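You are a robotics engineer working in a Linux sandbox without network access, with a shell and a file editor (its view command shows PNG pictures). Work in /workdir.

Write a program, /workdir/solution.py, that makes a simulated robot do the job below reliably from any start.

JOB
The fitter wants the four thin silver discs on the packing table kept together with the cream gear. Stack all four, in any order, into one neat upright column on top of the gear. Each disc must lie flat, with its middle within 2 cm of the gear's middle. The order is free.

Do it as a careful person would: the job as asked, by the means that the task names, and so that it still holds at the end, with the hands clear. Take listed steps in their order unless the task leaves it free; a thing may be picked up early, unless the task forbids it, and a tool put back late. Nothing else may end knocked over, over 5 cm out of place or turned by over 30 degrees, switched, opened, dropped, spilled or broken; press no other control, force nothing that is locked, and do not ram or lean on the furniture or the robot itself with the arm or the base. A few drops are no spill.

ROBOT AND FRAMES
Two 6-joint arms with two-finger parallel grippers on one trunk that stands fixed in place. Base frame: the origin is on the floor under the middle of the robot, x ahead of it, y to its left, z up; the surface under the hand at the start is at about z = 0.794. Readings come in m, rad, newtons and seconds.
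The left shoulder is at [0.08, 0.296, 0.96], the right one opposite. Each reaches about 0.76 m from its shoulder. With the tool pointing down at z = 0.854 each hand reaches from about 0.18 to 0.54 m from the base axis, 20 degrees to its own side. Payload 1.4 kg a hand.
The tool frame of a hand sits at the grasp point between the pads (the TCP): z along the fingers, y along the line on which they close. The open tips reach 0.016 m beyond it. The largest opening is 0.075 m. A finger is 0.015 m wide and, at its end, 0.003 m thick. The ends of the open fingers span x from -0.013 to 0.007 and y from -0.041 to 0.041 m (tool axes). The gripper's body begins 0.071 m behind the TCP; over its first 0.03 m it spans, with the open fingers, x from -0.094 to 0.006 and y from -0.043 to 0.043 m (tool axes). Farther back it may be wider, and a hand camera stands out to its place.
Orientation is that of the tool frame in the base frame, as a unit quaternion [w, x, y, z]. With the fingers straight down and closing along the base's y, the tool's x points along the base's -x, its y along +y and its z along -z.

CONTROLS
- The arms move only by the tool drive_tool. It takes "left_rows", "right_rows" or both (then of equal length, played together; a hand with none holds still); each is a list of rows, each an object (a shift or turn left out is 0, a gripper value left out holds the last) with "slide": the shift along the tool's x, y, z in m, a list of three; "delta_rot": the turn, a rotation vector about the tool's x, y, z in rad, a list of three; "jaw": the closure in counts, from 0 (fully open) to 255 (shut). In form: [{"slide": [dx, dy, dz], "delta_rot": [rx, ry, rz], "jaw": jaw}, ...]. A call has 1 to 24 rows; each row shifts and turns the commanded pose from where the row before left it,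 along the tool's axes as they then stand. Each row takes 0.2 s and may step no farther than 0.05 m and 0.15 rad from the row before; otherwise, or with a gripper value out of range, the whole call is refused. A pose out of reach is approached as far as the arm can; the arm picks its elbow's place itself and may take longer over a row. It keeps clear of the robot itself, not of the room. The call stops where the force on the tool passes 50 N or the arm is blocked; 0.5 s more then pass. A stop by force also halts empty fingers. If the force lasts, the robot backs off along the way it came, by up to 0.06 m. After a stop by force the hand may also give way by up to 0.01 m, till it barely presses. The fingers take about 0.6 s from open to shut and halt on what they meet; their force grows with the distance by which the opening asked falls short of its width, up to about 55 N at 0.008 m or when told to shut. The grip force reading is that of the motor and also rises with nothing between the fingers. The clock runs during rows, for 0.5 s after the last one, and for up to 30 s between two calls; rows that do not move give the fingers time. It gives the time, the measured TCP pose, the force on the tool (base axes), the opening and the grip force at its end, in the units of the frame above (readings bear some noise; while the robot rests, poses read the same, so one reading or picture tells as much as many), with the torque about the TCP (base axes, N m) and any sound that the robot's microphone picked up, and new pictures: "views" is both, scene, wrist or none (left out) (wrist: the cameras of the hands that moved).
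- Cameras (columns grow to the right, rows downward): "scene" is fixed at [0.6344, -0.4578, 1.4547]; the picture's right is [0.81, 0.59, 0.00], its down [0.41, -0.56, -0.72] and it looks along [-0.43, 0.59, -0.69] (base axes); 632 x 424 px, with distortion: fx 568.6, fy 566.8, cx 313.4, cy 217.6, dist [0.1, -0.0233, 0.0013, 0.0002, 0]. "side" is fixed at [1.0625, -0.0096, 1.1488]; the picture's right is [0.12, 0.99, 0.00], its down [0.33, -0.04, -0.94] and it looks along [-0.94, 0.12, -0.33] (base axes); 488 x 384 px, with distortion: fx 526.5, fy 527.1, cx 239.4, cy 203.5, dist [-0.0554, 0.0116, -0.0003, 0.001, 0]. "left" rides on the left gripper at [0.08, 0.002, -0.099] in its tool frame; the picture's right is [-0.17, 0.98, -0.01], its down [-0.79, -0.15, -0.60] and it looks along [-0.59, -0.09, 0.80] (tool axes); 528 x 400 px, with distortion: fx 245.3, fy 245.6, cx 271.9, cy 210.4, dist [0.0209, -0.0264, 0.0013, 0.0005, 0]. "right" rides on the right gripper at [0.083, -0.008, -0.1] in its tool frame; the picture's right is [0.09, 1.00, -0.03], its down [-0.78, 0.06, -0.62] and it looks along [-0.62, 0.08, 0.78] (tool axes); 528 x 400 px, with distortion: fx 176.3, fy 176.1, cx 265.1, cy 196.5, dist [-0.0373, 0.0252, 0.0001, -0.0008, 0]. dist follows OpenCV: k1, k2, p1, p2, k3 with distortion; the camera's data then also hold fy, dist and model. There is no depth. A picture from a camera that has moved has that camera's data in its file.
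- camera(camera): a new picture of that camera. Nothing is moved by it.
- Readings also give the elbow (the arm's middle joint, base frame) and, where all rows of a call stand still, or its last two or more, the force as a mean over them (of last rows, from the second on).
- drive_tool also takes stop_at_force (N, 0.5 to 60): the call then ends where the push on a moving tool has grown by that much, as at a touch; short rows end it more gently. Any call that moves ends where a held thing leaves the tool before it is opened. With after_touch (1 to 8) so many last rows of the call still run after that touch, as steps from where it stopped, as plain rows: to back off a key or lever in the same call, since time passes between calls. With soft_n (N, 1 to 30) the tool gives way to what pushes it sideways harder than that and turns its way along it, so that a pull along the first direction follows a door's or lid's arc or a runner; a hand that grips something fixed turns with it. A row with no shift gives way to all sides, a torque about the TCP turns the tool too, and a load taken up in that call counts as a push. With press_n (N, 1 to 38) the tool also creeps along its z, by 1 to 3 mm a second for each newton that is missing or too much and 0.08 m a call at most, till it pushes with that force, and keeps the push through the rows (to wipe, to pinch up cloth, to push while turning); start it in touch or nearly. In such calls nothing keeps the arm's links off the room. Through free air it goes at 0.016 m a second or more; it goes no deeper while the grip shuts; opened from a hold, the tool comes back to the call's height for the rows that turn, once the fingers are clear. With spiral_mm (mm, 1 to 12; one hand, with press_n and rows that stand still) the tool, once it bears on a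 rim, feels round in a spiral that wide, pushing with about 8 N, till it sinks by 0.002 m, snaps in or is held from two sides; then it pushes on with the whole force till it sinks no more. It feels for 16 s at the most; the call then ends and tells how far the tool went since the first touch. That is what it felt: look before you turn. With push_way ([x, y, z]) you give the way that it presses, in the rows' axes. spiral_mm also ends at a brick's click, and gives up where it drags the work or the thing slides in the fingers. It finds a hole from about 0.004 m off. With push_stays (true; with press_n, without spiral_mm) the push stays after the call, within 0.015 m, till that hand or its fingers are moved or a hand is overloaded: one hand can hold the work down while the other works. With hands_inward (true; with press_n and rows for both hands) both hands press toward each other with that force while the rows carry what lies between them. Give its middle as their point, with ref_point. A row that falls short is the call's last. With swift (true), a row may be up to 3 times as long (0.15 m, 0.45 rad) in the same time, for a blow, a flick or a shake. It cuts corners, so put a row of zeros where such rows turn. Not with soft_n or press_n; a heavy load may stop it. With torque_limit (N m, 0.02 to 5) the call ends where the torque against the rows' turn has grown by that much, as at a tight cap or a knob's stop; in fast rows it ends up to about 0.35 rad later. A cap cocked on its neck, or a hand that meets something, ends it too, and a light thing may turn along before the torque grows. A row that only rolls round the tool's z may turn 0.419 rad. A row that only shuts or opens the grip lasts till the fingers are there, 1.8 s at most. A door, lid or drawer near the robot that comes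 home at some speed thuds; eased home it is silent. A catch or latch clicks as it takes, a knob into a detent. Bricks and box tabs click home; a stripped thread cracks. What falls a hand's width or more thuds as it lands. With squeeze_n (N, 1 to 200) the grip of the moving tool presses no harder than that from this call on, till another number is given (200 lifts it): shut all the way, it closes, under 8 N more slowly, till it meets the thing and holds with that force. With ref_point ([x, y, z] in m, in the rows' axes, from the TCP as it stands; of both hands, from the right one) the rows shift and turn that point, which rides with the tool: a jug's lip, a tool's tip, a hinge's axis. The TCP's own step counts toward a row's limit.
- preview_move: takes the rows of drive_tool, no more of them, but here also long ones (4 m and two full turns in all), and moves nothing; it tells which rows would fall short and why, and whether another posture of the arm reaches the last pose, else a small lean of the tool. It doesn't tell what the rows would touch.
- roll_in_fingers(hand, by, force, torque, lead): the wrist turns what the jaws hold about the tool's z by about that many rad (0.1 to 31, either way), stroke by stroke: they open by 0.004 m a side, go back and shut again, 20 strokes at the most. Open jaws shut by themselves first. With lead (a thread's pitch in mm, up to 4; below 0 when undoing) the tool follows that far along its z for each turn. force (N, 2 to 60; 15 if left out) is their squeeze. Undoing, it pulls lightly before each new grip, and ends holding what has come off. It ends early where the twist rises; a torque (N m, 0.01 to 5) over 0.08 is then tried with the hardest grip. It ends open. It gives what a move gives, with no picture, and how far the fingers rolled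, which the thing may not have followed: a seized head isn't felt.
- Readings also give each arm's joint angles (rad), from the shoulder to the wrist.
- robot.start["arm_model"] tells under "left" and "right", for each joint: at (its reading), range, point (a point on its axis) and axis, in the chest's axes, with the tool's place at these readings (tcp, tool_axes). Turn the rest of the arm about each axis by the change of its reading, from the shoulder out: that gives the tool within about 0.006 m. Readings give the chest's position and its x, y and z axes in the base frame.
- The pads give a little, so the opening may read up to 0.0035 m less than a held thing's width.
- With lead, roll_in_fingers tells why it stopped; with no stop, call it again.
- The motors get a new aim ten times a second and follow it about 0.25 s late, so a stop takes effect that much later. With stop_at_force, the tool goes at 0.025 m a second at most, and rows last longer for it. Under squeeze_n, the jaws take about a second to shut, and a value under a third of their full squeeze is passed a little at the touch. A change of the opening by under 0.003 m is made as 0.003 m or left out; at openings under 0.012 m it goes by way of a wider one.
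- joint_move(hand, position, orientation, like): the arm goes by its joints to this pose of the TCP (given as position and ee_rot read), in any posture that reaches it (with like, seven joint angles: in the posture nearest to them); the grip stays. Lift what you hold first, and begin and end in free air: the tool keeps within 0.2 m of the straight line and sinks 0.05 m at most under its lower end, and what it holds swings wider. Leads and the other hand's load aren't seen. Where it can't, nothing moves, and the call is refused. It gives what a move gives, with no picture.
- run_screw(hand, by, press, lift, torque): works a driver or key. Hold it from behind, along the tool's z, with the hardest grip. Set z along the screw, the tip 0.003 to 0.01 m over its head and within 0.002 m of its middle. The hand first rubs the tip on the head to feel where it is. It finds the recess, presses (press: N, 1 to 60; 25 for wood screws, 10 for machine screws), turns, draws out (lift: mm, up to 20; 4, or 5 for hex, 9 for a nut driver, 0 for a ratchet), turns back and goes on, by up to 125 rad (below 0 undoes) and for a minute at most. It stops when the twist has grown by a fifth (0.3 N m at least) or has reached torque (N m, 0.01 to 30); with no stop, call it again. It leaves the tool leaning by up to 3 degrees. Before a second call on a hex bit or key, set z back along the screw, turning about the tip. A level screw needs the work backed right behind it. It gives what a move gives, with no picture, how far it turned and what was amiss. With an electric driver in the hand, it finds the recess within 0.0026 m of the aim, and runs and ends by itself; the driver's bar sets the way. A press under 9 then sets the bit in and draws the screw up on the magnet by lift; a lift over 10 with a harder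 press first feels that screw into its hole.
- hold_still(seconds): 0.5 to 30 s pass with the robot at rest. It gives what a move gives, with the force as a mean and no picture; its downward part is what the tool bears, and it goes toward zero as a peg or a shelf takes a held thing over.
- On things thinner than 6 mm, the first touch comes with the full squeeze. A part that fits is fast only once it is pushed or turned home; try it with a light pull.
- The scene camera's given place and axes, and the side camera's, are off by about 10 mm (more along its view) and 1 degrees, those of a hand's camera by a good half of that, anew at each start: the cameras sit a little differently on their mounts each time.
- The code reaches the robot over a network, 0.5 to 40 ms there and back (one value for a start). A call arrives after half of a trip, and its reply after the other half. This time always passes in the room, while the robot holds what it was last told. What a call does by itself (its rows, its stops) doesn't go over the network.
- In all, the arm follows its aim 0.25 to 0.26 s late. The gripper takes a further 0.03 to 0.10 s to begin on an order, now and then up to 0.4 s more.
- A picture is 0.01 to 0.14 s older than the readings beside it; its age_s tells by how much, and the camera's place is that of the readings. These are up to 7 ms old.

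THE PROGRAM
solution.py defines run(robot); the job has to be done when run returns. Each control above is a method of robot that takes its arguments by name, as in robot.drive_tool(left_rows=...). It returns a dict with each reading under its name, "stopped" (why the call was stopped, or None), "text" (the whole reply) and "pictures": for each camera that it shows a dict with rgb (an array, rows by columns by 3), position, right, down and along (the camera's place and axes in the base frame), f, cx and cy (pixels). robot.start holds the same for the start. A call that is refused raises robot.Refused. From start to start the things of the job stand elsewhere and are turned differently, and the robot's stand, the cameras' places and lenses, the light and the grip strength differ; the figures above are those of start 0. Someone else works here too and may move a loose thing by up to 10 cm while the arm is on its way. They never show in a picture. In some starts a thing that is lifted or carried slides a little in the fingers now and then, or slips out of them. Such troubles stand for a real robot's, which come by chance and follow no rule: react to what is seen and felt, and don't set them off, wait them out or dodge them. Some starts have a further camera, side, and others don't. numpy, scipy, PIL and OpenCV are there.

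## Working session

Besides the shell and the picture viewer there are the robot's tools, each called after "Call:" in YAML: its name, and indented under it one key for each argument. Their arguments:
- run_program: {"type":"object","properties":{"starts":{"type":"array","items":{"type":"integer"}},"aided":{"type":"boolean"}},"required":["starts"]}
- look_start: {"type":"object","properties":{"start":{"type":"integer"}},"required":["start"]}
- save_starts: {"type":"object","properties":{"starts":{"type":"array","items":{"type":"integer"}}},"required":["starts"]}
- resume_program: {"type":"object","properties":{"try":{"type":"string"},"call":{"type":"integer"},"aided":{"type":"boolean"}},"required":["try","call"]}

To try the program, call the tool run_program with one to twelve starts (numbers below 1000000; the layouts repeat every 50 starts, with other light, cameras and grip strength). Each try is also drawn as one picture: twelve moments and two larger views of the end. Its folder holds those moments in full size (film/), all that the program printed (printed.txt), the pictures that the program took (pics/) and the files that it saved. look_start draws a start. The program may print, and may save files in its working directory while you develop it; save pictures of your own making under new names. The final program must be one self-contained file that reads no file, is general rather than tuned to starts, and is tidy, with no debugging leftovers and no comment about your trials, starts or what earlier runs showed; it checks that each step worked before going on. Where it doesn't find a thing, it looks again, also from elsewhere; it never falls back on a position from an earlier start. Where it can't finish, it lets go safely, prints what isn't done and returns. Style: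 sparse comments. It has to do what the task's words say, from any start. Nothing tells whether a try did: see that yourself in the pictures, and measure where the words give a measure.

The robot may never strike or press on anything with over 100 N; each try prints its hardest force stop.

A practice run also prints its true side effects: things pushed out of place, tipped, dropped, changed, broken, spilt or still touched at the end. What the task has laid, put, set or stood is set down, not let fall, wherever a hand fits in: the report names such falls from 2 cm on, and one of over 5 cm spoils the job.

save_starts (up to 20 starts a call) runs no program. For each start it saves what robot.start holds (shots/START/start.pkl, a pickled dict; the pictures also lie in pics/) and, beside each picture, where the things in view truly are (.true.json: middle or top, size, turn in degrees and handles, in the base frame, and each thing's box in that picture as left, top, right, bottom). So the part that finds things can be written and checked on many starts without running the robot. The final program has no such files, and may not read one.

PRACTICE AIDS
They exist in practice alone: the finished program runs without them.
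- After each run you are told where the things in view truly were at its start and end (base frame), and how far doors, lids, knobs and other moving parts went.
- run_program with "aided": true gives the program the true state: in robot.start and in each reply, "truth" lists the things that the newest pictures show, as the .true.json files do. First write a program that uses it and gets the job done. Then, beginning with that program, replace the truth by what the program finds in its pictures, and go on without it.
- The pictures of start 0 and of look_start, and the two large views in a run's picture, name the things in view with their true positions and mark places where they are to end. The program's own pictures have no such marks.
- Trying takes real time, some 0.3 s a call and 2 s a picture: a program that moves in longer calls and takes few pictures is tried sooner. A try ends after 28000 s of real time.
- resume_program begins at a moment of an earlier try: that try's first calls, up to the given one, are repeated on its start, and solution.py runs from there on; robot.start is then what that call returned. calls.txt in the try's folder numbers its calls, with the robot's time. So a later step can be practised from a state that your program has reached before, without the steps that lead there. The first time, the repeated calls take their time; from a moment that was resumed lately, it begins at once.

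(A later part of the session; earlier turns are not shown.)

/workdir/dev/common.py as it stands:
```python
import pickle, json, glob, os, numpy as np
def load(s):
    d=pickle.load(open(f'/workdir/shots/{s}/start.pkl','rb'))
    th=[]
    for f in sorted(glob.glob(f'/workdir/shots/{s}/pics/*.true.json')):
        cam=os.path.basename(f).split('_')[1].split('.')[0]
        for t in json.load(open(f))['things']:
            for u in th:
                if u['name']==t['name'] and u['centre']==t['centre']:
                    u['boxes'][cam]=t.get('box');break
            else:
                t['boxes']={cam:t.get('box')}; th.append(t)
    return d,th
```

View /workdir/dev/z.png

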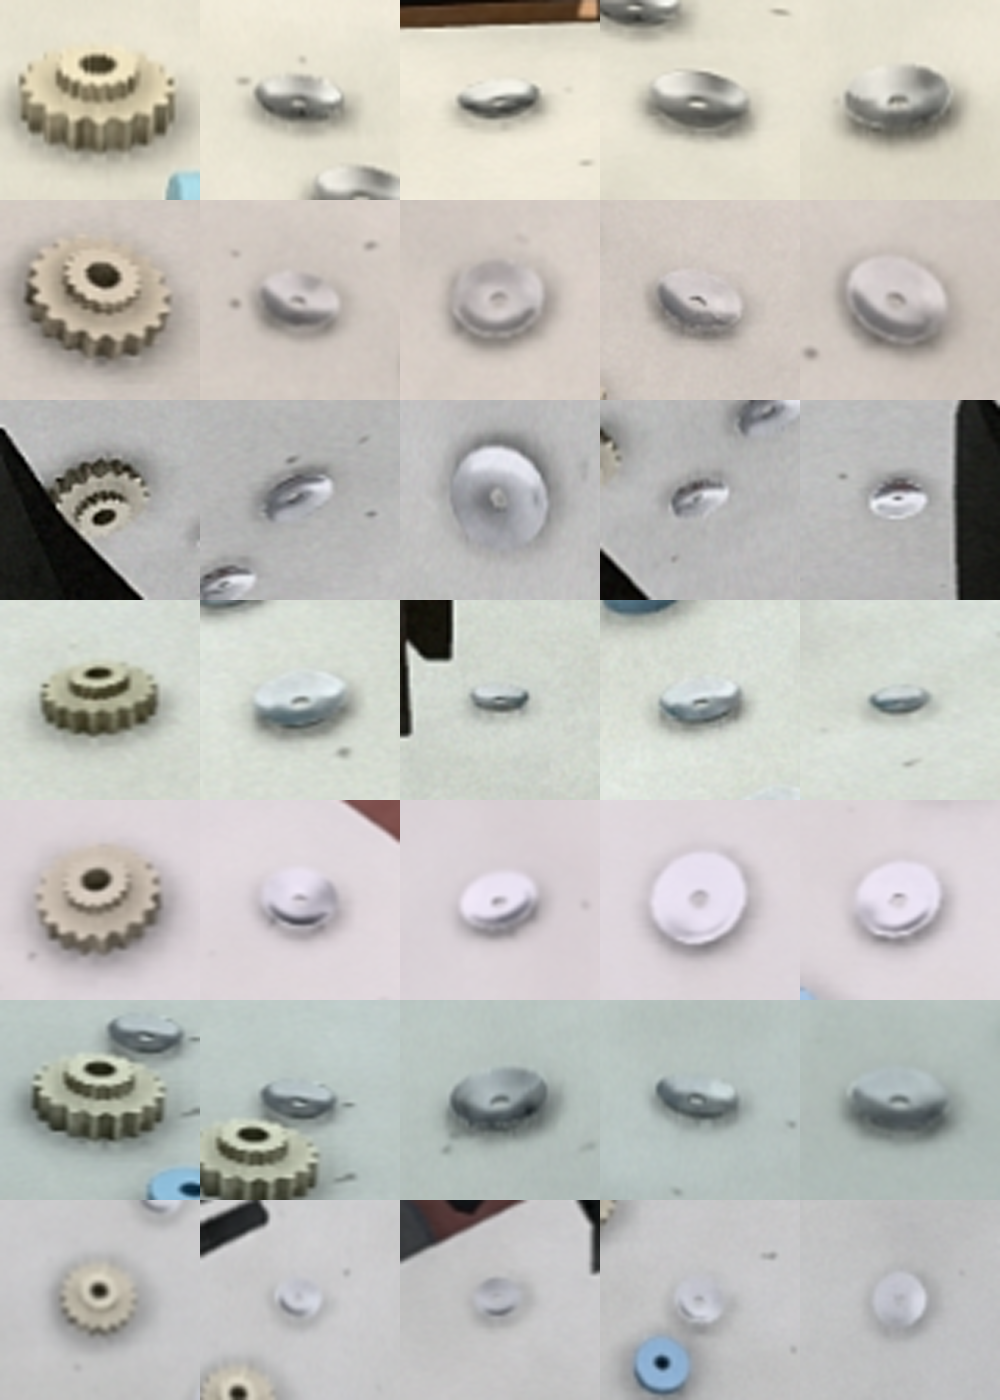

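```bash
cd /workdir/dev; cat > r.py <<'EOF'
from common import *
from scipy.spatial.transform import Rotation as R
np.set_printoptions(precision=3,suppress=True,linewidth=200)
for s in range(40):
    d,th=load(s)
    g=[t for t in th if 'gear' in t['name']][0]['centre']
    def r(p): return np.hypot(p[0]-.06,p[1]-.3),np.hypot(p[0]-.06,p[1]+.3)
    out=f"{s:2d} G {r(g)[0]:.2f}/{r(g)[1]:.2f} |"
    best=[]
    for t in th:
        if 'disc' in t['name']:
            a=r(t['centre']); out+=f" {a[0]:.2f}/{a[1]:.2f}"
            best.append(min(max(a[i],r(g)[i]) for i in (0,1)))
    out+=f" | need {max(best):.3f}"
    for h in ('left','right'):
        q=d[h+'_ee_rot'];Rm=R.from_quat(q[1:]+q[:1]).as_matrix();p=d['pictures'][h]
        out+=f" {Rm.T@(p['position']-d[h+'_position'])}"
    print(out)
EOF
python r.py; python -c "
from common import *
import cv2
ims=[]
for s in range(1,13):
    d,th=load(s)
    im=d['pictures']['right' if s%2 else 'left']['rgb'][:,:,::-1].copy()
    cv2.putText(im,str(s),(5,25),0,1,(0,255,0),2)
    ims.append(im)
cv2.imwrite(f'm.png',np.vstack([np.hstack(ims[i*3:i*3+3]) for i in range(4)]))
"
```

```text
 0 G 0.46/0.58 | 0.38/0.63 0.48/0.30 0.46/0.69 0.57/0.57 | need 0.568 [ 0.082  0.002 -0.1  ] [ 0.083 -0.008 -0.1  ]
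 1 G 0.56/0.69 | 0.39/0.65 0.51/0.58 0.55/0.84 0.70/0.70 | need 0.702 [ 0.08   0.01  -0.101] [ 0.086 -0.009 -0.104]
 2 G 0.55/0.47 | 0.48/0.65 0.67/0.29 0.69/0.72 0.77/0.46 | need 0.687 [ 0.077  0.007 -0.1  ] [ 0.08  -0.007 -0.099]
 3 G 1.16/0.57 | 0.95/0.37 1.10/0.50 1.14/0.59 1.20/0.60 | need 0.602 [ 0.085  0.003 -0.103] [ 0.078 -0.004 -0.1  ]
 4 G 0.51/0.54 | 0.43/0.69 0.59/0.35 0.52/0.68 0.74/0.62 | need 0.625 [ 0.088  0.006 -0.105] [ 0.084 -0.004 -0.101]
 5 G 1.03/0.45 | 0.99/0.45 0.87/0.28 1.16/0.59 1.20/0.60 | need 0.597 [ 0.08   0.011 -0.102] [ 0.079 -0.003 -0.101]
 6 G 0.63/0.36 | 0.40/0.53 0.76/0.42 0.52/0.55 0.84/0.54 | need 0.550 [ 0.083  0.013 -0.1  ] [ 0.084 -0.006 -0.104]
 7 G 0.58/0.48 | 0.48/0.68 0.51/0.32 0.50/0.62 0.71/0.43 | need 0.575 [ 0.081  0.01  -0.101] [ 0.083 -0.013 -0.101]
 8 G 0.91/0.51 | 0.73/0.44 1.01/0.53 0.99/0.69 0.97/0.61 | need 0.695 [ 0.082  0.012 -0.1  ] [ 0.08  -0.001 -0.099]
 9 G 0.44/0.99 | 0.54/1.13 0.60/1.12 0.60/1.20 0.57/1.11 | need 0.605 [ 0.081  0.    -0.101] [ 0.084 -0.011 -0.102]
10 G 0.67/0.48 | 0.61/0.50 0.80/0.35 0.71/0.60 0.81/0.49 | need 0.596 [ 0.078  0.003 -0.1  ] [ 0.084 -0.004 -0.101]
11 G 0.48/0.74 | 0.31/0.58 0.55/0.44 0.58/0.81 0.57/0.65 | need 0.582 [ 0.084  0.002 -0.1  ] [ 0.079 -0.015 -0.101]
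12 G 0.56/0.47 | 0.29/0.50 0.52/0.39 0.52/0.55 0.68/0.54 | need 0.550 [ 0.087  0.008 -0.102] [ 0.076 -0.006 -0.099]
13 G 0.45/0.57 | 0.35/0.63 0.37/0.36 0.36/0.54 0.62/0.54 | need 0.573 [ 0.084  0.003 -0.104] [ 0.08  -0.01  -0.104]
14 G 0.40/0.93 | 0.38/0.94 0.59/0.91 0.55/1.10 0.58/0.97 | need 0.591 [ 0.082  0.002 -0.104] [ 0.084 -0.011 -0.101]
15 G 0.53/0.65 | 0.37/0.60 0.65/0.39 0.46/0.60 0.61/0.43 | need 0.652 [ 0.08   0.012 -0.101] [ 0.078 -0.012 -0.103]
16 G 0.54/0.56 | 0.33/0.54 0.47/0.41 0.49/0.64 0.73/0.56 | need 0.563 [ 0.082  0.01  -0.101] [ 0.081 -0.004 -0.103]
17 G 0.50/0.50 | 0.38/0.58 0.44/0.41 0.53/0.73 0.66/0.46 | need 0.531 [ 0.081  0.008 -0.1  ] [ 0.081 -0.012 -0.103]
18 G 0.55/0.46 | 0.44/0.37 0.61/0.28 0.67/0.69 0.78/0.54 | need 0.667 [ 0.09   0.003 -0.104] [ 0.078 -0.01  -0.098]
19 G 0.99/0.46 | 0.83/0.45 0.98/0.39 1.01/0.58 1.05/0.46 | need 0.579 [ 0.081  0.004 -0.105] [ 0.076 -0.003 -0.1  ]
20 G 0.56/0.46 | 0.37/0.40 0.60/0.28 0.55/0.64 0.82/0.57 | need 0.568 [ 0.083  0.012 -0.105] [ 0.081 -0.012 -0.101]
21 G 0.40/0.47 | 0.30/0.52 0.55/0.36 0.51/0.64 0.62/0.35 | need 0.507 [ 0.081  0.009 -0.1  ] [ 0.076 -0.01  -0.099]
22 G 0.88/0.48 | 0.75/0.47 0.87/0.34 1.04/0.71 0.97/0.49 | need 0.713 [ 0.085  0.009 -0.1  ] [ 0.087 -0.007 -0.103]
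23 G 0.48/0.45 | 0.41/0.63 0.56/0.37 0.51/0.66 0.68/0.55 | need 0.553 [ 0.086  0.01  -0.104] [ 0.084 -0.003 -0.1  ]
24 G 0.43/0.62 | 0.30/0.59 0.48/0.57 0.47/0.72 0.60/0.55 | need 0.603 [ 0.085  0.001 -0.103] [ 0.08  -0.008 -0.103]
25 G 0.40/0.43 | 0.33/0.49 0.49/0.35 0.45/0.71 0.74/0.57 | need 0.570 [ 0.078  0.012 -0.1  ] [ 0.086 -0.012 -0.102]
26 G 0.49/1.04 | 0.46/1.05 0.41/0.90 0.54/1.13 0.58/1.03 | need 0.581 [ 0.084  0.012 -0.105] [ 0.077 -0.006 -0.101]
27 G 0.53/0.47 | 0.37/0.49 0.70/0.47 0.57/0.79 0.61/0.59 | need 0.589 [ 0.087  0.006 -0.1  ] [ 0.08  -0.014 -0.101]
28 G 1.05/0.46 | 0.92/0.34 0.83/0.23 1.17/0.61 1.21/0.61 | need 0.607 [ 0.084  0.01  -0.103] [ 0.083 -0.009 -0.1  ]
29 G 0.48/0.48 | 0.33/0.64 0.54/0.32 0.41/0.61 0.67/0.49 | need 0.489 [ 0.079  0.007 -0.095] [ 0.08  -0.011 -0.104]
30 G 0.51/0.28 | 0.50/0.53 0.68/0.39 0.57/0.53 0.76/0.37 | need 0.528 [ 0.081  0.01  -0.101] [ 0.076 -0.004 -0.099]
31 G 0.74/0.42 | 0.72/0.61 0.87/0.41 0.82/0.58 1.03/0.64 | need 0.640 [ 0.089  0.013 -0.104] [ 0.082 -0.006 -0.098]
32 G 1.01/0.45 | 0.90/0.38 0.99/0.40 1.07/0.59 1.05/0.47 | need 0.594 [ 0.077  0.004 -0.1  ] [ 0.087 -0.013 -0.104]
33 G 0.41/0.49 | 0.31/0.44 0.66/0.25 0.51/0.48 0.52/0.29 | need 0.489 [ 0.082  0.006 -0.103] [ 0.076 -0.011 -0.101]
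34 G 0.38/0.41 | 0.42/0.67 0.60/0.36 0.45/0.58 0.49/0.45 | need 0.451 [ 0.086  0.01  -0.102] [ 0.079 -0.015 -0.103]
35 G 0.59/0.61 | 0.40/0.59 0.45/0.38 0.55/0.80 0.72/0.56 | need 0.611 [ 0.087  0.007 -0.1  ] [ 0.085 -0.004 -0.103]
36 G 0.37/0.89 | 0.39/0.98 0.42/0.86 0.40/0.96 0.64/1.06 | need 0.641 [ 0.079  0.01  -0.102] [ 0.082 -0.003 -0.098]
37 G 0.55/0.49 | 0.37/0.65 0.65/0.37 0.53/0.72 0.66/0.48 | need 0.549 [ 0.083  0.002 -0.1  ] [ 0.08  -0.006 -0.099]
38 G 0.46/0.42 | 0.39/0.57 0.59/0.37 0.58/0.76 0.71/0.54 | need 0.585 [ 0.082  0.007 -0.102] [ 0.08  -0.005 -0.101]
39 G 0.48/0.29 | 0.38/0.39 0.55/0.23 0.43/0.47 0.72/0.37 | need 0.467 [ 0.081  0.003 -0.104] [ 0.085 -0.005 -0.104]
```

View /workdir/dev/m.png

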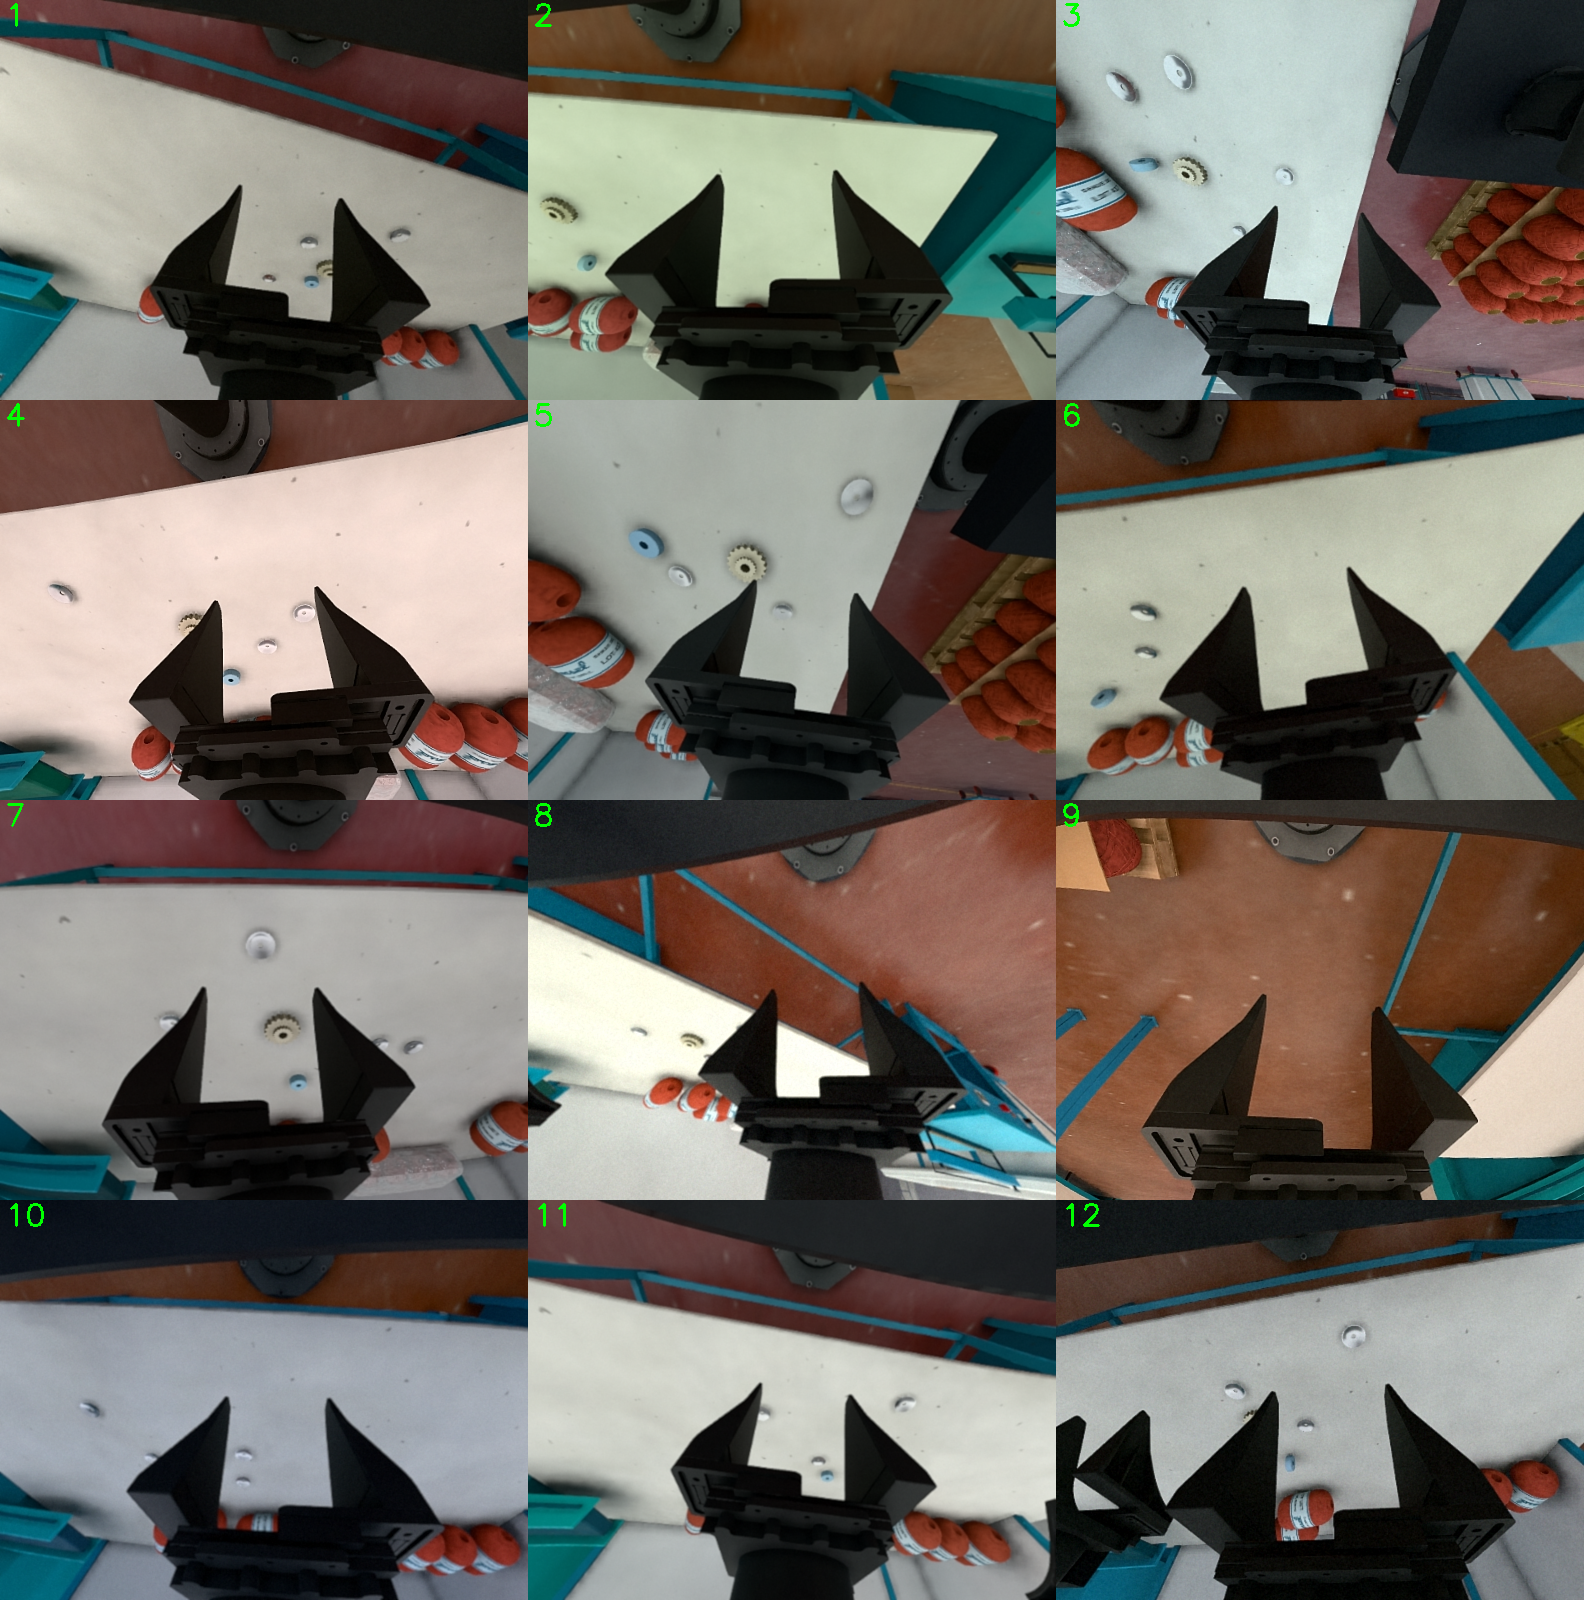

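```bash
cd /workdir/dev; cat > explib.py <<'EOF'
import numpy as np, pickle
from scipy.spatial.transform import Rotation as Rot
np.set_printoptions(precision=4,suppress=True,linewidth=200)
LOG=[]
def save(): pickle.dump(LOG,open('log.pkl','wb'))
def pose(r,h):
    q=r[h+'_ee_rot']; return np.array(r[h+'_position']),Rot.from_quat([q[1],q[2],q[3],q[0]]).as_matrix()
def orient(yaw,tilt,roll=0):
    return Rot.from_euler('ZXY',[yaw,roll,np.pi-tilt]).as_matrix()
class Arm:
    def __init__(s,robot,h):
        s.robot=robot;s.h=h;s.r=robot.start;s.cp,s.cR=pose(s.r,h)
    def rows(s,p,R,step=.04,turn=.13,n=1):
        rv=Rot.from_matrix(s.cR.T@R).as_rotvec()
        n=int(max(n,np.ceil(np.linalg.norm(p-s.cp)/step),np.ceil(np.linalg.norm(rv)/turn)))
        out=[];Rk=s.cR
        for i in range(n):
            out.append({'slide':list(Rk.T@(p-s.cp)/n),'delta_rot':list(rv/n)});Rk=Rk@Rot.from_rotvec(rv/n).as_matrix()
        return out
    def go(s,p,R=None,tag='',jaw=None,n=1,still=0,**kw):
        p=np.array(p,float);R=s.cR if R is None else R
        rows=s.rows(p,R,n=n)+[{'slide':[0,0,0]} for _ in range(still)]
        if jaw is not None: rows[0]['jaw']=jaw
        s.r=s.robot.drive_tool(**{s.h+'_rows':rows},**kw);s.cp,s.cR=p,R
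        s.show(tag);return s.r
    def show(s,tag):
        m,M=pose(s.r,s.h);LOG.append((tag,s.h,s.cp.copy(),s.cR.copy(),s.r))
        print(tag,'t',s.r['t'],'p',m,'err',np.round((m-s.cp)*1e3,1),'rot',np.round(np.degrees(Rot.from_matrix(M@s.cR.T).as_rotvec()),1),'F',s.r[s.h+'_ft_force'],'w',s.r[s.h+'_width'],s.r[s.h+'_grip_force'],s.r['stopped'])
EOF
cat > e1.py <<'EOF'
def run(robot):
    print(robot.start.keys()); print(robot.start.get('truth'))
    LOG.append(('start',None,None,None,robot.start))
    a=Arm(robot,'right')
    for i in range(3): a.go(a.cp,tag='zero')
    print(a.r['text'])
    R=orient(0.2,0.4)
    a.go([0.45,-0.15,0.9],R,'move',views='both')
    print(a.r['text'])
    for i in range(3): a.go(a.cp,tag='zero')
    for i in range(6): a.go(a.cp+[0.001,0,0],tag='x+1')
    for i in range(8): a.go(a.cp-[0.001,0,0],tag='x-1')
    for i in range(6): a.go(a.cp+[0,0.001,0],tag='y+1')
    for i in range(8): a.go(a.cp-[0,0.001,0],tag='y-1')
    a.go([0.45,-0.15,0.84],R,'move',views='wrist')
    for i in range(24): a.go(a.cp-[0,0,0.002],tag='z-2',still=2)
    a.go(a.cp,tag='zero',views='both')
    for i in range(12): a.go(a.cp+[0,0,0.002],tag='z+2',still=2)
    a.go(a.cp+[0,0,0.04],tag='up')
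    print(robot.preview_move(right_rows=a.rows(np.array([0.76,-0.3,0.85]),orient(0,0.7)))['text'])
    a.go(a.cp-[0,0,0.07],tag='touch',n=14,stop_at_force=6)
    print(a.r['text'])
    for i in range(2): a.go(a.cp,tag='zero')
    a.go(a.cp+[0,0,0.04],tag='up')
    r=robot.camera(camera='side'); print(r.keys(), r['text'])
    save()
EOF
cat explib.py e1.py > ../solution.py
```

```text
(no output)
```

Call:
run_program:
  starts: [0]
  aided: true

```text
start 0: the program ran to its end; ended at 77 s after 80 calls; force stops 0; side effects: none; picture: runs/003_start0/film.png
truly, at the start (base frame, m): tension disc middle [0.427, 0.218, 0.796], turned 77.0 degrees; nylon change gear middle [0.48, 0.103, 0.805], turned -51.0 degrees; tension disc middle [0.3, -0.115, 0.796], turned 18.0 degrees; tension disc middle [0.509, 0.218, 0.796], turned -17.0 degrees; tension disc middle [0.541, -0.002, 0.796], turned -106.0 degrees; wax ring middle [0.592, 0.118, 0.813], turned -92.0 degrees
truly, at the end (base frame, m): tension disc middle [0.427, 0.218, 0.796], turned 77.0 degrees; nylon change gear middle [0.48, 0.103, 0.805], turned -51.0 degrees; tension disc middle [0.3, -0.115, 0.796], turned 18.0 degrees; tension disc middle [0.509, 0.218, 0.796], turned -17.0 degrees; tension disc middle [0.541, -0.002, 0.796], turned -106.0 degrees; wax ring middle [0.592, 0.118, 0.813], turned -92.0 degrees; rust yarn ball middle [0.826, -0.194, 0.843]; rust yarn ball middle [0.807, -0.006, 0.843]
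err [0.7 1.4 0.1] rot [ 0.3 -0.5 -0. ] F [-1.1, -0.2, 0.3] w 0.075 0.0 None
z+2 t 66.8 p [ 0.4507 -0.1487  0.8082] err [ 0.7  1.3 -1.8] rot [ 0.3 -0.5 -0. ] F [0.3, 0.3, -1.4] w 0.075 0.0 None
z+2 t 67.9 p [ 0.4507 -0.1487  0.8082] err [ 0.7  1.3 -3.8] rot [ 0.3 -0.5 -0. ] F [0.0, 0.3, -1.6] w 0.075 0.0 None
z+2 t 69.0 p [ 0.4484 -0.1493  0.8085] err [-1.6  0.7 -5.5] rot [ 0.  -0.  -0.1] F [-0.5, -0.7, -1.7] w 0.075 0.1 None
z+2 t 70.2 p [ 0.4468 -0.1499  0.8088] err [-3.2  0.1 -7.2] rot [-0.2  0.4 -0.1] F [-0.6, 0.0, -2.7] w 0.075 0.1 None
up t 71.2 p [ 0.4462 -0.1506  0.8489] err [-3.8 -0.6 -7.1] rot [-0.3  0.6 -0.1] F [-1.6, 0.7, -2.6] w 0.075 0.1 None
right hand would fall short: row 8, 9 (row 8: the arm is stretched; short by 0.04 m and 0.035 rad; no clear posture reaches the last pose from here; it does with the tool turned by [0.0, -0.524, 0.0] rad about the base axes)
touch t 74.3 p [ 0.4516 -0.1471  0.8082] err [ 1.6  2.9 22.2] rot [ 0.4 -0.6  0.1] F [-0.5, -0.2, 0.0] w 0.075 0.0 stopped in row 13 (right hand): the force on the tool changed by as much as was asked; the commanded pose now lies on the row's line, as far along as the tool got
t: 74.3
left_position: [0.3184, 0.2364, 0.9727]
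left_ee_rot: [0.007, 0.0, 1.0, 0.0]
left_ft_force: [0.4, 0.8, 0.4]
left_moment: [0.01, 0.04, -0.02]
left_width: 0.075
left_grip_force: 0.0
left_joint angles: [0.209, 0.127, 0.0, 1.716, 1.283, 1.574, 0.209]
left_elbow: [0.113, 0.289, 1.2219]
right_position: [0.4516, -0.1471, 0.8082]
right_ee_rot: [0.203, -0.098, 0.974, 0.023]
right_ft_force: [-0.5, -0.2, 0.0]
right_moment: [0.02, 0.08, 0.02]
right_width: 0.075
right_grip_force: 0.0
right_joint angles: [0.38, 0.539, 0.0, 1.862, 0.333, 1.639, 0.168]
right_elbow: [0.2039, -0.2421, 1.1871]
right joints allow a turn about the tool's z of: [1.92, -2.269]
chest position: [0.0, 0.0, 0.9598]
chest axes: [[1.0, 0.0, 0.0], [0.0, 1.0, 0.0], [0.0, 0.0, 1.0]]
stopped in row 13 (right hand): the force on the tool changed by as much as was asked; the commanded pose now lies on the row's line, as far along as the tool got
zero t 75.0 p [ 0.4516 -0.1471  0.8082] err [ 1.6  2.9 22.2] rot [ 0.4 -0.6  0.1] F [-1.4, -0.5, -0.2] w 0.075 0.1 None
zero t 75.8 p [ 0.4516 -0.1471  0.8082] err [ 1.6  2.9 22.2] rot [ 0.4 -0.6  0.1] F [-0.1, 0.1, 0.7] w 0.075 0.0 None
up t 76.8 p [ 0.4477 -0.1479  0.8422] err [-2.3  2.1 16.2] rot [0.1 0.2 0.2] F [1.7, 0.7, -3.1] w 0.075 0.0 None
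dict_keys(['stopped', 'text', 'taken', 'truth', 'pictures']) taken
```

```bash
cd /workdir/runs/003_start0; ls . pics; grep -E "^(zero|move|x|y|z|up|dict)" printed.txt | cut -c1-130; head -c 600 calls.txt
```

```text
.:
calls.txt
film
film.png
log.pkl
pics
printed.txt
solution.py

pics:
000_left.json
000_left.png
000_right.json
000_right.png
000_scene.json
000_scene.png
000_side.json
000_side.png
004_right.json
004_right.png
004_scene.json
004_scene.png
040_right.json
040_right.png
070_right.json
070_right.png
070_scene.json
070_scene.png
092_side.json
092_side.png
dict_keys(['stopped', 'text', 't', 'left_position', 'left_ee_rot', 'left_ft_force', 'left_moment', 'left_width', 'left_grip_force'
zero t 0.8 p [ 0.3186 -0.0936  0.9719] err [0. 0. 0.] rot [0. 0. 0.] F [-0.2, 0.1, -0.1] w 0.075 0.1 None
zero t 1.5 p [ 0.3186 -0.0936  0.9719] err [0. 0. 0.] rot [0. 0. 0.] F [-0.4, -0.2, -0.5] w 0.075 0.0 None
zero t 2.3 p [ 0.3186 -0.0936  0.9719] err [0. 0. 0.] rot [0. 0. 0.] F [0.2, 0.1, -0.2] w 0.075 0.1 None
move t 3.8 p [ 0.4533 -0.1493  0.9039] err [3.3 0.7 3.9] rot [ 0.3 -0.7 -0. ] F [2.7, 0.9, 3.6] w 0.075 0.1 None
zero t 4.6 p [ 0.4534 -0.1495  0.9039] err [3.4 0.5 3.9] rot [ 0.3 -0.6 -0.2] F [0.4, 0.3, 0.8] w 0.075 0.2 None
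zero t 5.3 p [ 0.4534 -0.1495  0.9039] err [3.4 0.5 3.9] rot [ 0.3 -0.6 -0.2] F [0.8, 1.2, 1.9] w 0.075 0.1 None
zero t 6.1 p [ 0.4534 -0.1495  0.9039] err [3.4 0.5 3.9] rot [ 0.3 -0.6 -0.2] F [0.5, 0.7, 1.1] w 0.075 0.1 None
x+1 t 6.8 p [ 0.4534 -0.1494  0.9023] err [2.4 0.6 2.3] rot [ 0.2 -0.5 -0.2] F [-2.6, -1.2, 0.7] w 0.075 0.2 None
x+1 t 7.6 p [ 0.4534 -0.1495  0.9024] err [1.4 0.5 2.4] rot [ 0.2 -0.6 -0.2] F [-1.3, 0.0, -0.2] w 0.075 0.0 None
x+1 t 8.3 p [ 0.4531 -0.1494  0.9015] err [0.1 0.6 1.5] rot [ 0.2 -0.4 -0.2] F [-2.8, -1.6, -0.7] w 0.075 0.1 None
x+1 t 9.1 p [ 0.4538 -0.1489  0.9025] err [-0.2  1.1  2.5] rot [ 0.2 -0.4 -0.2] F [-1.1, 0.0, -0.4] w 0.075 0.1 None
x+1 t 9.8 p [ 0.4543 -0.1491  0.9018] err [-0.7  0.9  1.8] rot [ 0.2 -0.4 -0.2] F [-5.0, -1.1, -1.5] w 0.075 0.0 None
x+1 t 10.6 p [ 0.4555 -0.1487  0.901 ] err [-0.5  1.3  1. ] rot [ 0.2 -0.2 -0.1] F [-4.1, -0.5, -0.1] w 0.075 0.0 None
x-1 t 11.3 p [ 0.4554 -0.1484  0.9012] err [0.4 1.6 1.2] rot [ 0.2 -0.4 -0.1] F [-0.6, -0.6, 0.2] w 0.075 0.1 None
x-1 t 12.1 p [ 0.4551 -0.1479  0.901 ] err [1.1 2.1 1. ] rot [ 0.2 -0.4 -0.1] F [-0.4, -0.3, 0.4] w 0.075 0.1 None
x-1 t 12.8 p [ 0.4544 -0.1485  0.9002] err [1.4 1.5 0.2] rot [ 0.1 -0.1 -0.1] F [2.8, 0.9, -0.2] w 0.075 0.1 None
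x-1 t 13.6 p [ 0.4529 -0.1489  0.8987] err [ 0.9  1.1 -1.3] rot [ 0.   0.1 -0.1] F [3.4, 1.8, -0.1] w 0.075 0.3 None
x-1 t 14.3 p [ 0.4509 -0.1495  0.8972] err [-0.1  0.5 -2.8] rot [-0.1  0.4 -0. ] F [5.6, 3.6, 0.9] w 0.075 0.0 None
x-1 t 15.1 p [ 0.4494 -0.1496  0.8964] err [-0.6  0.4 -3.6] rot [-0.3  0.6 -0. ] F [8.5, 3.6, -0.7] w 0.075 0.1 None
x-1 t 15.8 p [ 0.4493 -0.1498  0.8966] err [ 0.3  0.2 -3.4] rot [-0.3  0.6 -0. ] F [3.9, 0.9, -0.3] w 0.075 0.1 None
x-1 t 16.6 p [ 0.4474 -0.1505  0.8957] err [-0.6 -0.5 -4.3] rot [-0.2  0.8  0. ] F [5.0, 2.5, 0.2] w 0.075 0.2 None
y+1 t 17.3 p [ 0.4473 -0.1503  0.8956] err [-0.7 -1.3 -4.4] rot [-0.2  0.8  0.1] F [2.6, 1.1, 0.0] w 0.075 0.0 None
y+1 t 18.1 p [ 0.4469 -0.1498  0.8957] err [-1.1 -1.8 -4.3] rot [-0.2  0.8  0.1] F [2.2, 0.5, -0.1] w 0.075 0.1 None
y+1 t 18.8 p [ 0.4468 -0.149   0.8958] err [-1.2 -2.  -4.2] rot [-0.2  0.8  0.1] F [1.3, -0.8, -1.5] w 0.075 0.1 None
y+1 t 19.6 p [ 0.4463 -0.1474  0.8957] err [-1.7 -1.4 -4.3] rot [-0.1  0.8  0.1] F [0.0, -1.3, -0.7] w 0.075 0.1 None
y+1 t 20.3 p [ 0.4459 -0.1464  0.8958] err [-2.1 -1.4 -4.2] rot [-0.1  0.8  0.1] F [-0.3, -0.4, -0.5] w 0.075 0.0 None
y+1 t 21.1 p [ 0.4458 -0.1463  0.8957] err [-2.2 -2.3 -4.3] rot [-0.1  0.8  0.1] F [-0.6, -1.4, -0.5] w 0.075 0.0 None
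y-1 t 21.8 p [ 0.4458 -0.1464  0.8958] err [-2.2 -1.4 -4.2] rot [-0.1  0.8  0.1] F [-0.2, -0.5, -1.2] w 0.075 0.1 None
y-1 t 22.6 p [ 0.4462 -0.1469  0.8957] err [-1.8 -0.9 -4.3] rot [-0.1  0.8  0.1] F [1.9, 0.2, -0.3] w 0.075 0.0 None
y-1 t 23.3 p [ 0.4466 -0.1477  0.8957] err [-1.4 -0.7 -4.3] rot [-0.2  0.8  0. ] F [1.7, 0.4, 0.1] w 0.075 0.0 None
y-1 t 24.1 p [ 0.4468 -0.148   0.8957] err [-1.2  0.  -4.3] rot [-0.2  0.8  0. ] F [1.5, 0.8, -0.7] w 0.075 0.1 None
y-1 t 24.8 p [ 0.4468 -0.1482  0.8957] err [-1.2  0.8 -4.3] rot [-0.2  0.8  0. ] F [2.6, 1.0, 0.2] w 0.075 0.1 None
y-1 t 25.6 p [ 0.4468 -0.149   0.8957] err [-1.2  1.  -4.3] rot [-0.2  0.8  0. ] F [-0.7, 0.2, -1.6] w 0.075 0.1 None
y-1 t 26.3 p [ 0.4474 -0.1498  0.896 ] err [-0.6  1.2 -4. ] rot [-0.3  0.6 -0.1] F [3.0, 1.7, -0.4] w 0.075 0.1 None
y-1 t 27.1 p [ 0.4469 -0.1502  0.8963] err [-1.1  1.8 -3.7] rot [-0.3  0.6 -0.1] F [3.1, 1.4, -0.7] w 0.075 0.0 None
move t 28.0 p [ 0.4515 -0.1476  0.8432] err [1.5 2.4 3.2] rot [ 0.3 -0.6 -0. ] F [-0.8, 0.0, 2.2] w 0.075 0.1 None
z-2 t 29.2 p [ 0.4516 -0.1474  0.8427] err [1.6 2.6 4.7] rot [ 0.3 -0.6 -0. ] F [-0.6, 0.5, 1.6] w 0.075 0.1 None
z-2 t 30.3 p [ 0.4512 -0.1479  0.8396] err [1.2 2.1 3.6] rot [ 0.3 -0.6 -0. ] F [-0.7, -1.0, 1.7] w 0.075 0.1 None
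z-2 t 31.5 p [ 0.4518 -0.1475  0.8383] err [1.8 2.5 4.3] rot [ 0.3 -0.6 -0. ] F [-0.2, -0.3, 0.5] w 0.075 0.0 None
z-2 t 32.6 p [ 0.4521 -0.1474  0.8359] err [2.1 2.6 3.9] rot [ 0.3 -0.6 -0. ] F [-0.1, 0.9, 2.0] w 0.075 0.1 None
z-2 t 33.8 p [ 0.4516 -0.1477  0.8349] err [1.6 2.3 4.9] rot [ 0.3 -0.6 -0. ] F [0.2, 0.6, 2.2] w 0.075 0.0 None
z-2 t 34.9 p [ 0.4514 -0.1479  0.8339] err [1.4 2.1 5.9] rot [ 0.3 -0.6 -0. ] F [0.7, 0.8, 2.3] w 0.075 0.1 None
z-2 t 36.1 p [ 0.4508 -0.148   0.8321] err [0.8 2.  6.1] rot [ 0.2 -0.5 -0.1] F [-0.8, 0.4, 1.6] w 0.075 0.1 None
z-2 t 37.2 p [ 0.4516 -0.1477  0.8304] err [1.6 2.3 6.4] rot [ 0.3 -0.6 -0. ] F [0.2, 0.1, 0.9] w 0.075 0.1 None
z-2 t 38.4 p [ 0.4519 -0.1477  0.8281] err [1.9 2.3 6.1] rot [ 0.3 -0.5 -0. ] F [-1.0, 0.5, 2.3] w 0.075 0.1 None
z-2 t 39.5 p [ 0.4512 -0.1475  0.8269] err [1.2 2.5 6.9] rot [ 0.2 -0.6 -0.1] F [0.4, 0.1, 1.4] w 0.075 0.0 None
z-2 t 40.7 p [ 0.4506 -0.1478  0.824 ] err [0.6 2.2 6. ] rot [ 0.2 -0.5 -0.1] F [-0.7, -0.2, 1.6] w 0.075 0.1 None
z-2 t 41.8 p [ 0.4517 -0.1478  0.8227] err [1.7 2.2 6.7] rot [ 0.3 -0.6 -0. ] F [0.1, 0.9, 2.1] w 0.075 0.1 None
z-2 t 43.0 p [ 0.4505 -0.1484  0.8203] err [0.5 1.6 6.3] rot [ 0.2 -0.5 -0.1] F [-0.6, 0.3, 1.2] w 0.075 0.1 None
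z-2 t 44.1 p [ 0.45   -0.1485  0.8187] err [0.  1.5 6.7] rot [ 0.3 -0.5 -0. ] F [-1.0, -0.3, 2.2] w 0.075 0.0 None
z-2 t 45.3 p [ 0.45   -0.1484  0.8163] err [0.  1.6 6.3] rot [ 0.2 -0.5 -0.1] F [-0.7, 0.8, 1.4] w 0.075 0.0 None
z-2 t 46.4 p [ 0.45   -0.1484  0.8141] err [0.  1.6 6.1] rot [ 0.3 -0.6 -0. ] F [-0.7, -0.8, 1.4] w 0.075 0.1 None
z-2 t 47.6 p [ 0.4498 -0.1492  0.81  ] err [-0.2  0.8  4. ] rot [ 0.2 -0.3  0. ] F [-1.3, -0.6, 2.5] w 0.075 0.0 None
z-2 t 48.7 p [ 0.4509 -0.1487  0.8096] err [0.9 1.3 5.6] rot [ 0.2 -0.6 -0.1] F [0.4, 0.2, 1.9] w 0.075 0.1 None
z-2 t 49.9 p [ 0.4507 -0.1487  0.8079] err [0.7 1.3 5.9] rot [ 0.2 -0.6 -0.1] F [-0.2, 0.4, 3.2] w 0.075 0.1 None
z-2 t 51.0 p [ 0.4506 -0.1485  0.8078] err [0.6 1.5 7.8] rot [ 0.2 -0.6 -0.1] F [-0.6, 0.3, 3.7] w 0.075 0.1 None
z-2 t 52.2 p [ 0.4506 -0.1486  0.8077] err [0.6 1.4 9.7] rot [ 0.2 -0.6 -0.1] F [-2.3, 0.2, 4.9] w 0.075 0.1 None
z-2 t 53.3 p [ 0.4507 -0.1486  0.8077] err [ 0.7  1.4 11.7] rot [ 0.2 -0.6 -0.1] F [-2.9, 0.1, 5.8] w 0.075 0.1 None
z-2 t 54.5 p [ 0.4507 -0.1486  0.8076] err [ 0.7  1.4 13.6] rot [ 0.2 -0.6 -0.1] F [-1.1, -0.4, 6.0] w 0.0749 0.0 None
z-2 t 55.6 p [ 0.4507 -0.1486  0.8075] err [ 0.7  1.4 15.5] rot [ 0.2 -0.6 -0.1] F [-2.2, -0.8, 7.1] w 0.0749 0.1 None
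zero t 56.4 p [ 0.4507 -0.1486  0.8075] err [ 0.7  1.4 15.5] rot [ 0.2 -0.6 -0.1] F [-2.7, -1.0, 6.6] w 0.0749 0.1 None
z+2 t 57.5 p [ 0.4507 -0.1485  0.8076] err [ 0.7  1.5 13.6] rot [ 0.2 -0.6 -0.1] F [-3.0, 0.3, 6.3] w 0.0749 0.0 None
z+2 t 58.7 p [ 0.4507 -0.1485  0.8076] err [ 0.7  1.5 11.6] rot [ 0.2 -0.6 -0.1] F [-2.0, -0.7, 5.6] w 0.0749 0.0 None
z+2 t 59.8 p [ 0.4507 -0.1485  0.8077] err [0.7 1.5 9.7] rot [ 0.2 -0.6 -0.1] F [-2.4, -0.3, 5.7] w 0.0749 0.1 None
z+2 t 61.0 p [ 0.4507 -0.1486  0.8078] err [0.7 1.4 7.8] rot [ 0.3 -0.5 -0. ] F [-0.6, -0.5, 3.9] w 0.0749 0.1 None
z+2 t 62.1 p [ 0.4506 -0.1484  0.8078] err [0.6 1.6 5.8] rot [ 0.3 -0.5  0.1] F [0.1, -0.5, 3.4] w 0.0749 0.2 None
z+2 t 63.3 p [ 0.4507 -0.1486  0.8079] err [0.7 1.4 3.9] rot [ 0.3 -0.5 -0. ] F [0.8, 0.0, 2.5] w 0.075 0.1 None
z+2 t 64.4 p [ 0.4507 -0.1486  0.808 ] err [0.7 1.4 2. ] rot [ 0.3 -0.5 -0. ] F [-1.3, -0.6, 1.0] w 0.075 0.1 None
z+2 t 65.6 p [ 0.4507 -0.1486  0.8081] err [0.7 1.4 0.1] rot [ 0.3 -0.5 -0. ] F [-1.1, -0.2, 0.3] w 0.075 0.0 None
z+2 t 66.8 p [ 0.4507 -0.1487  0.8082] err [ 0.7  1.3 -1.8] rot [ 0.3 -0.5 -0. ] F [0.3, 0.3, -1.4] w 0.075 0.0 None
z+2 t 67.9 p [ 0.4507 -0.1487  0.8082] err [ 0.7  1.3 -3.8] rot [ 0.3 -0.5 -0. ] F [0.0, 0.3, -1.6] w 0.075 0.0 None
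z+2 t 69.0 p [ 0.4484 -0.1493  0.8085] err [-1.6  0.7 -5.5] rot [ 0.  -0.  -0.1] F [-0.5, -0.7, -1.7] w 0.075 0.1 None
z+2 t 70.2 p [ 0.4468 -0.1499  0.8088] err [-3.2  0.1 -7.2] rot [-0.2  0.4 -0.1] F [-0.6, 0.0, -2.7] w 0.075 0.1 None
up t 71.2 p [ 0.4462 -0.1506  0.8489] err [-3.8 -0.6 -7.1] rot [-0.3  0.6 -0.1] F [-1.6, 0.7, -2.6] w 0.075 0.1 None
zero t 75.0 p [ 0.4516 -0.1471  0.8082] err [ 1.6  2.9 22.2] rot [ 0.4 -0.6  0.1] F [-1.4, -0.5, -0.2] w 0.075 0.1 None
zero t 75.8 p [ 0.4516 -0.1471  0.8082] err [ 1.6  2.9 22.2] rot [ 0.4 -0.6  0.1] F [-0.1, 0.1, 0.7] w 0.075 0.0 None
up t 76.8 p [ 0.4477 -0.1479  0.8422] err [-2.3  2.1 16.2] rot [0.1 0.2 0.2] F [1.7, 0.7, -3.1] w 0.075 0.0 None
dict_keys(['stopped', 'text', 'taken', 'truth', 'pictures']) taken
1 0.8 s drive_tool
2 1.5 s drive_tool
3 2.3 s drive_tool
4 3.8 s drive_tool
5 4.6 s drive_tool
6 5.3 s drive_tool
7 6.1 s drive_tool
8 6.8 s drive_tool
9 7.6 s drive_tool
10 8.3 s drive_tool
11 9.1 s drive_tool
12 9.8 s drive_tool
13 10.6 s drive_tool
14 11.3 s drive_tool
15 12.1 s drive_tool
16 12.8 s drive_tool
17 13.6 s drive_tool
18 14.3 s drive_tool
19 15.1 s drive_tool
20 15.8 s drive_tool
21 16.6 s drive_tool
22 17.3 s drive_tool
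23 18.1 s drive_tool
24 18.8 s drive_tool
25 19.6 s drive_tool
26 20.3 s drive_tool
27 21.1 s drive_tool
28 21.8 s drive_tool
29 22.6 s drive_tool
30 23.3 s dr
```

```bash
cd /workdir/runs/003_start0/pics; python -c "
import cv2,numpy as np
f=lambda n:cv2.resize(cv2.imread(n),(792,600),interpolation=cv2.INTER_CUBIC)
cv2.imwrite('/workdir/dev/m.png',np.vstack([np.hstack([f('004_right.png'),f('070_right.png')]),np.hstack([f('070_scene.png'),f('092_side.png')])]))"
```

```text
(no output)
```

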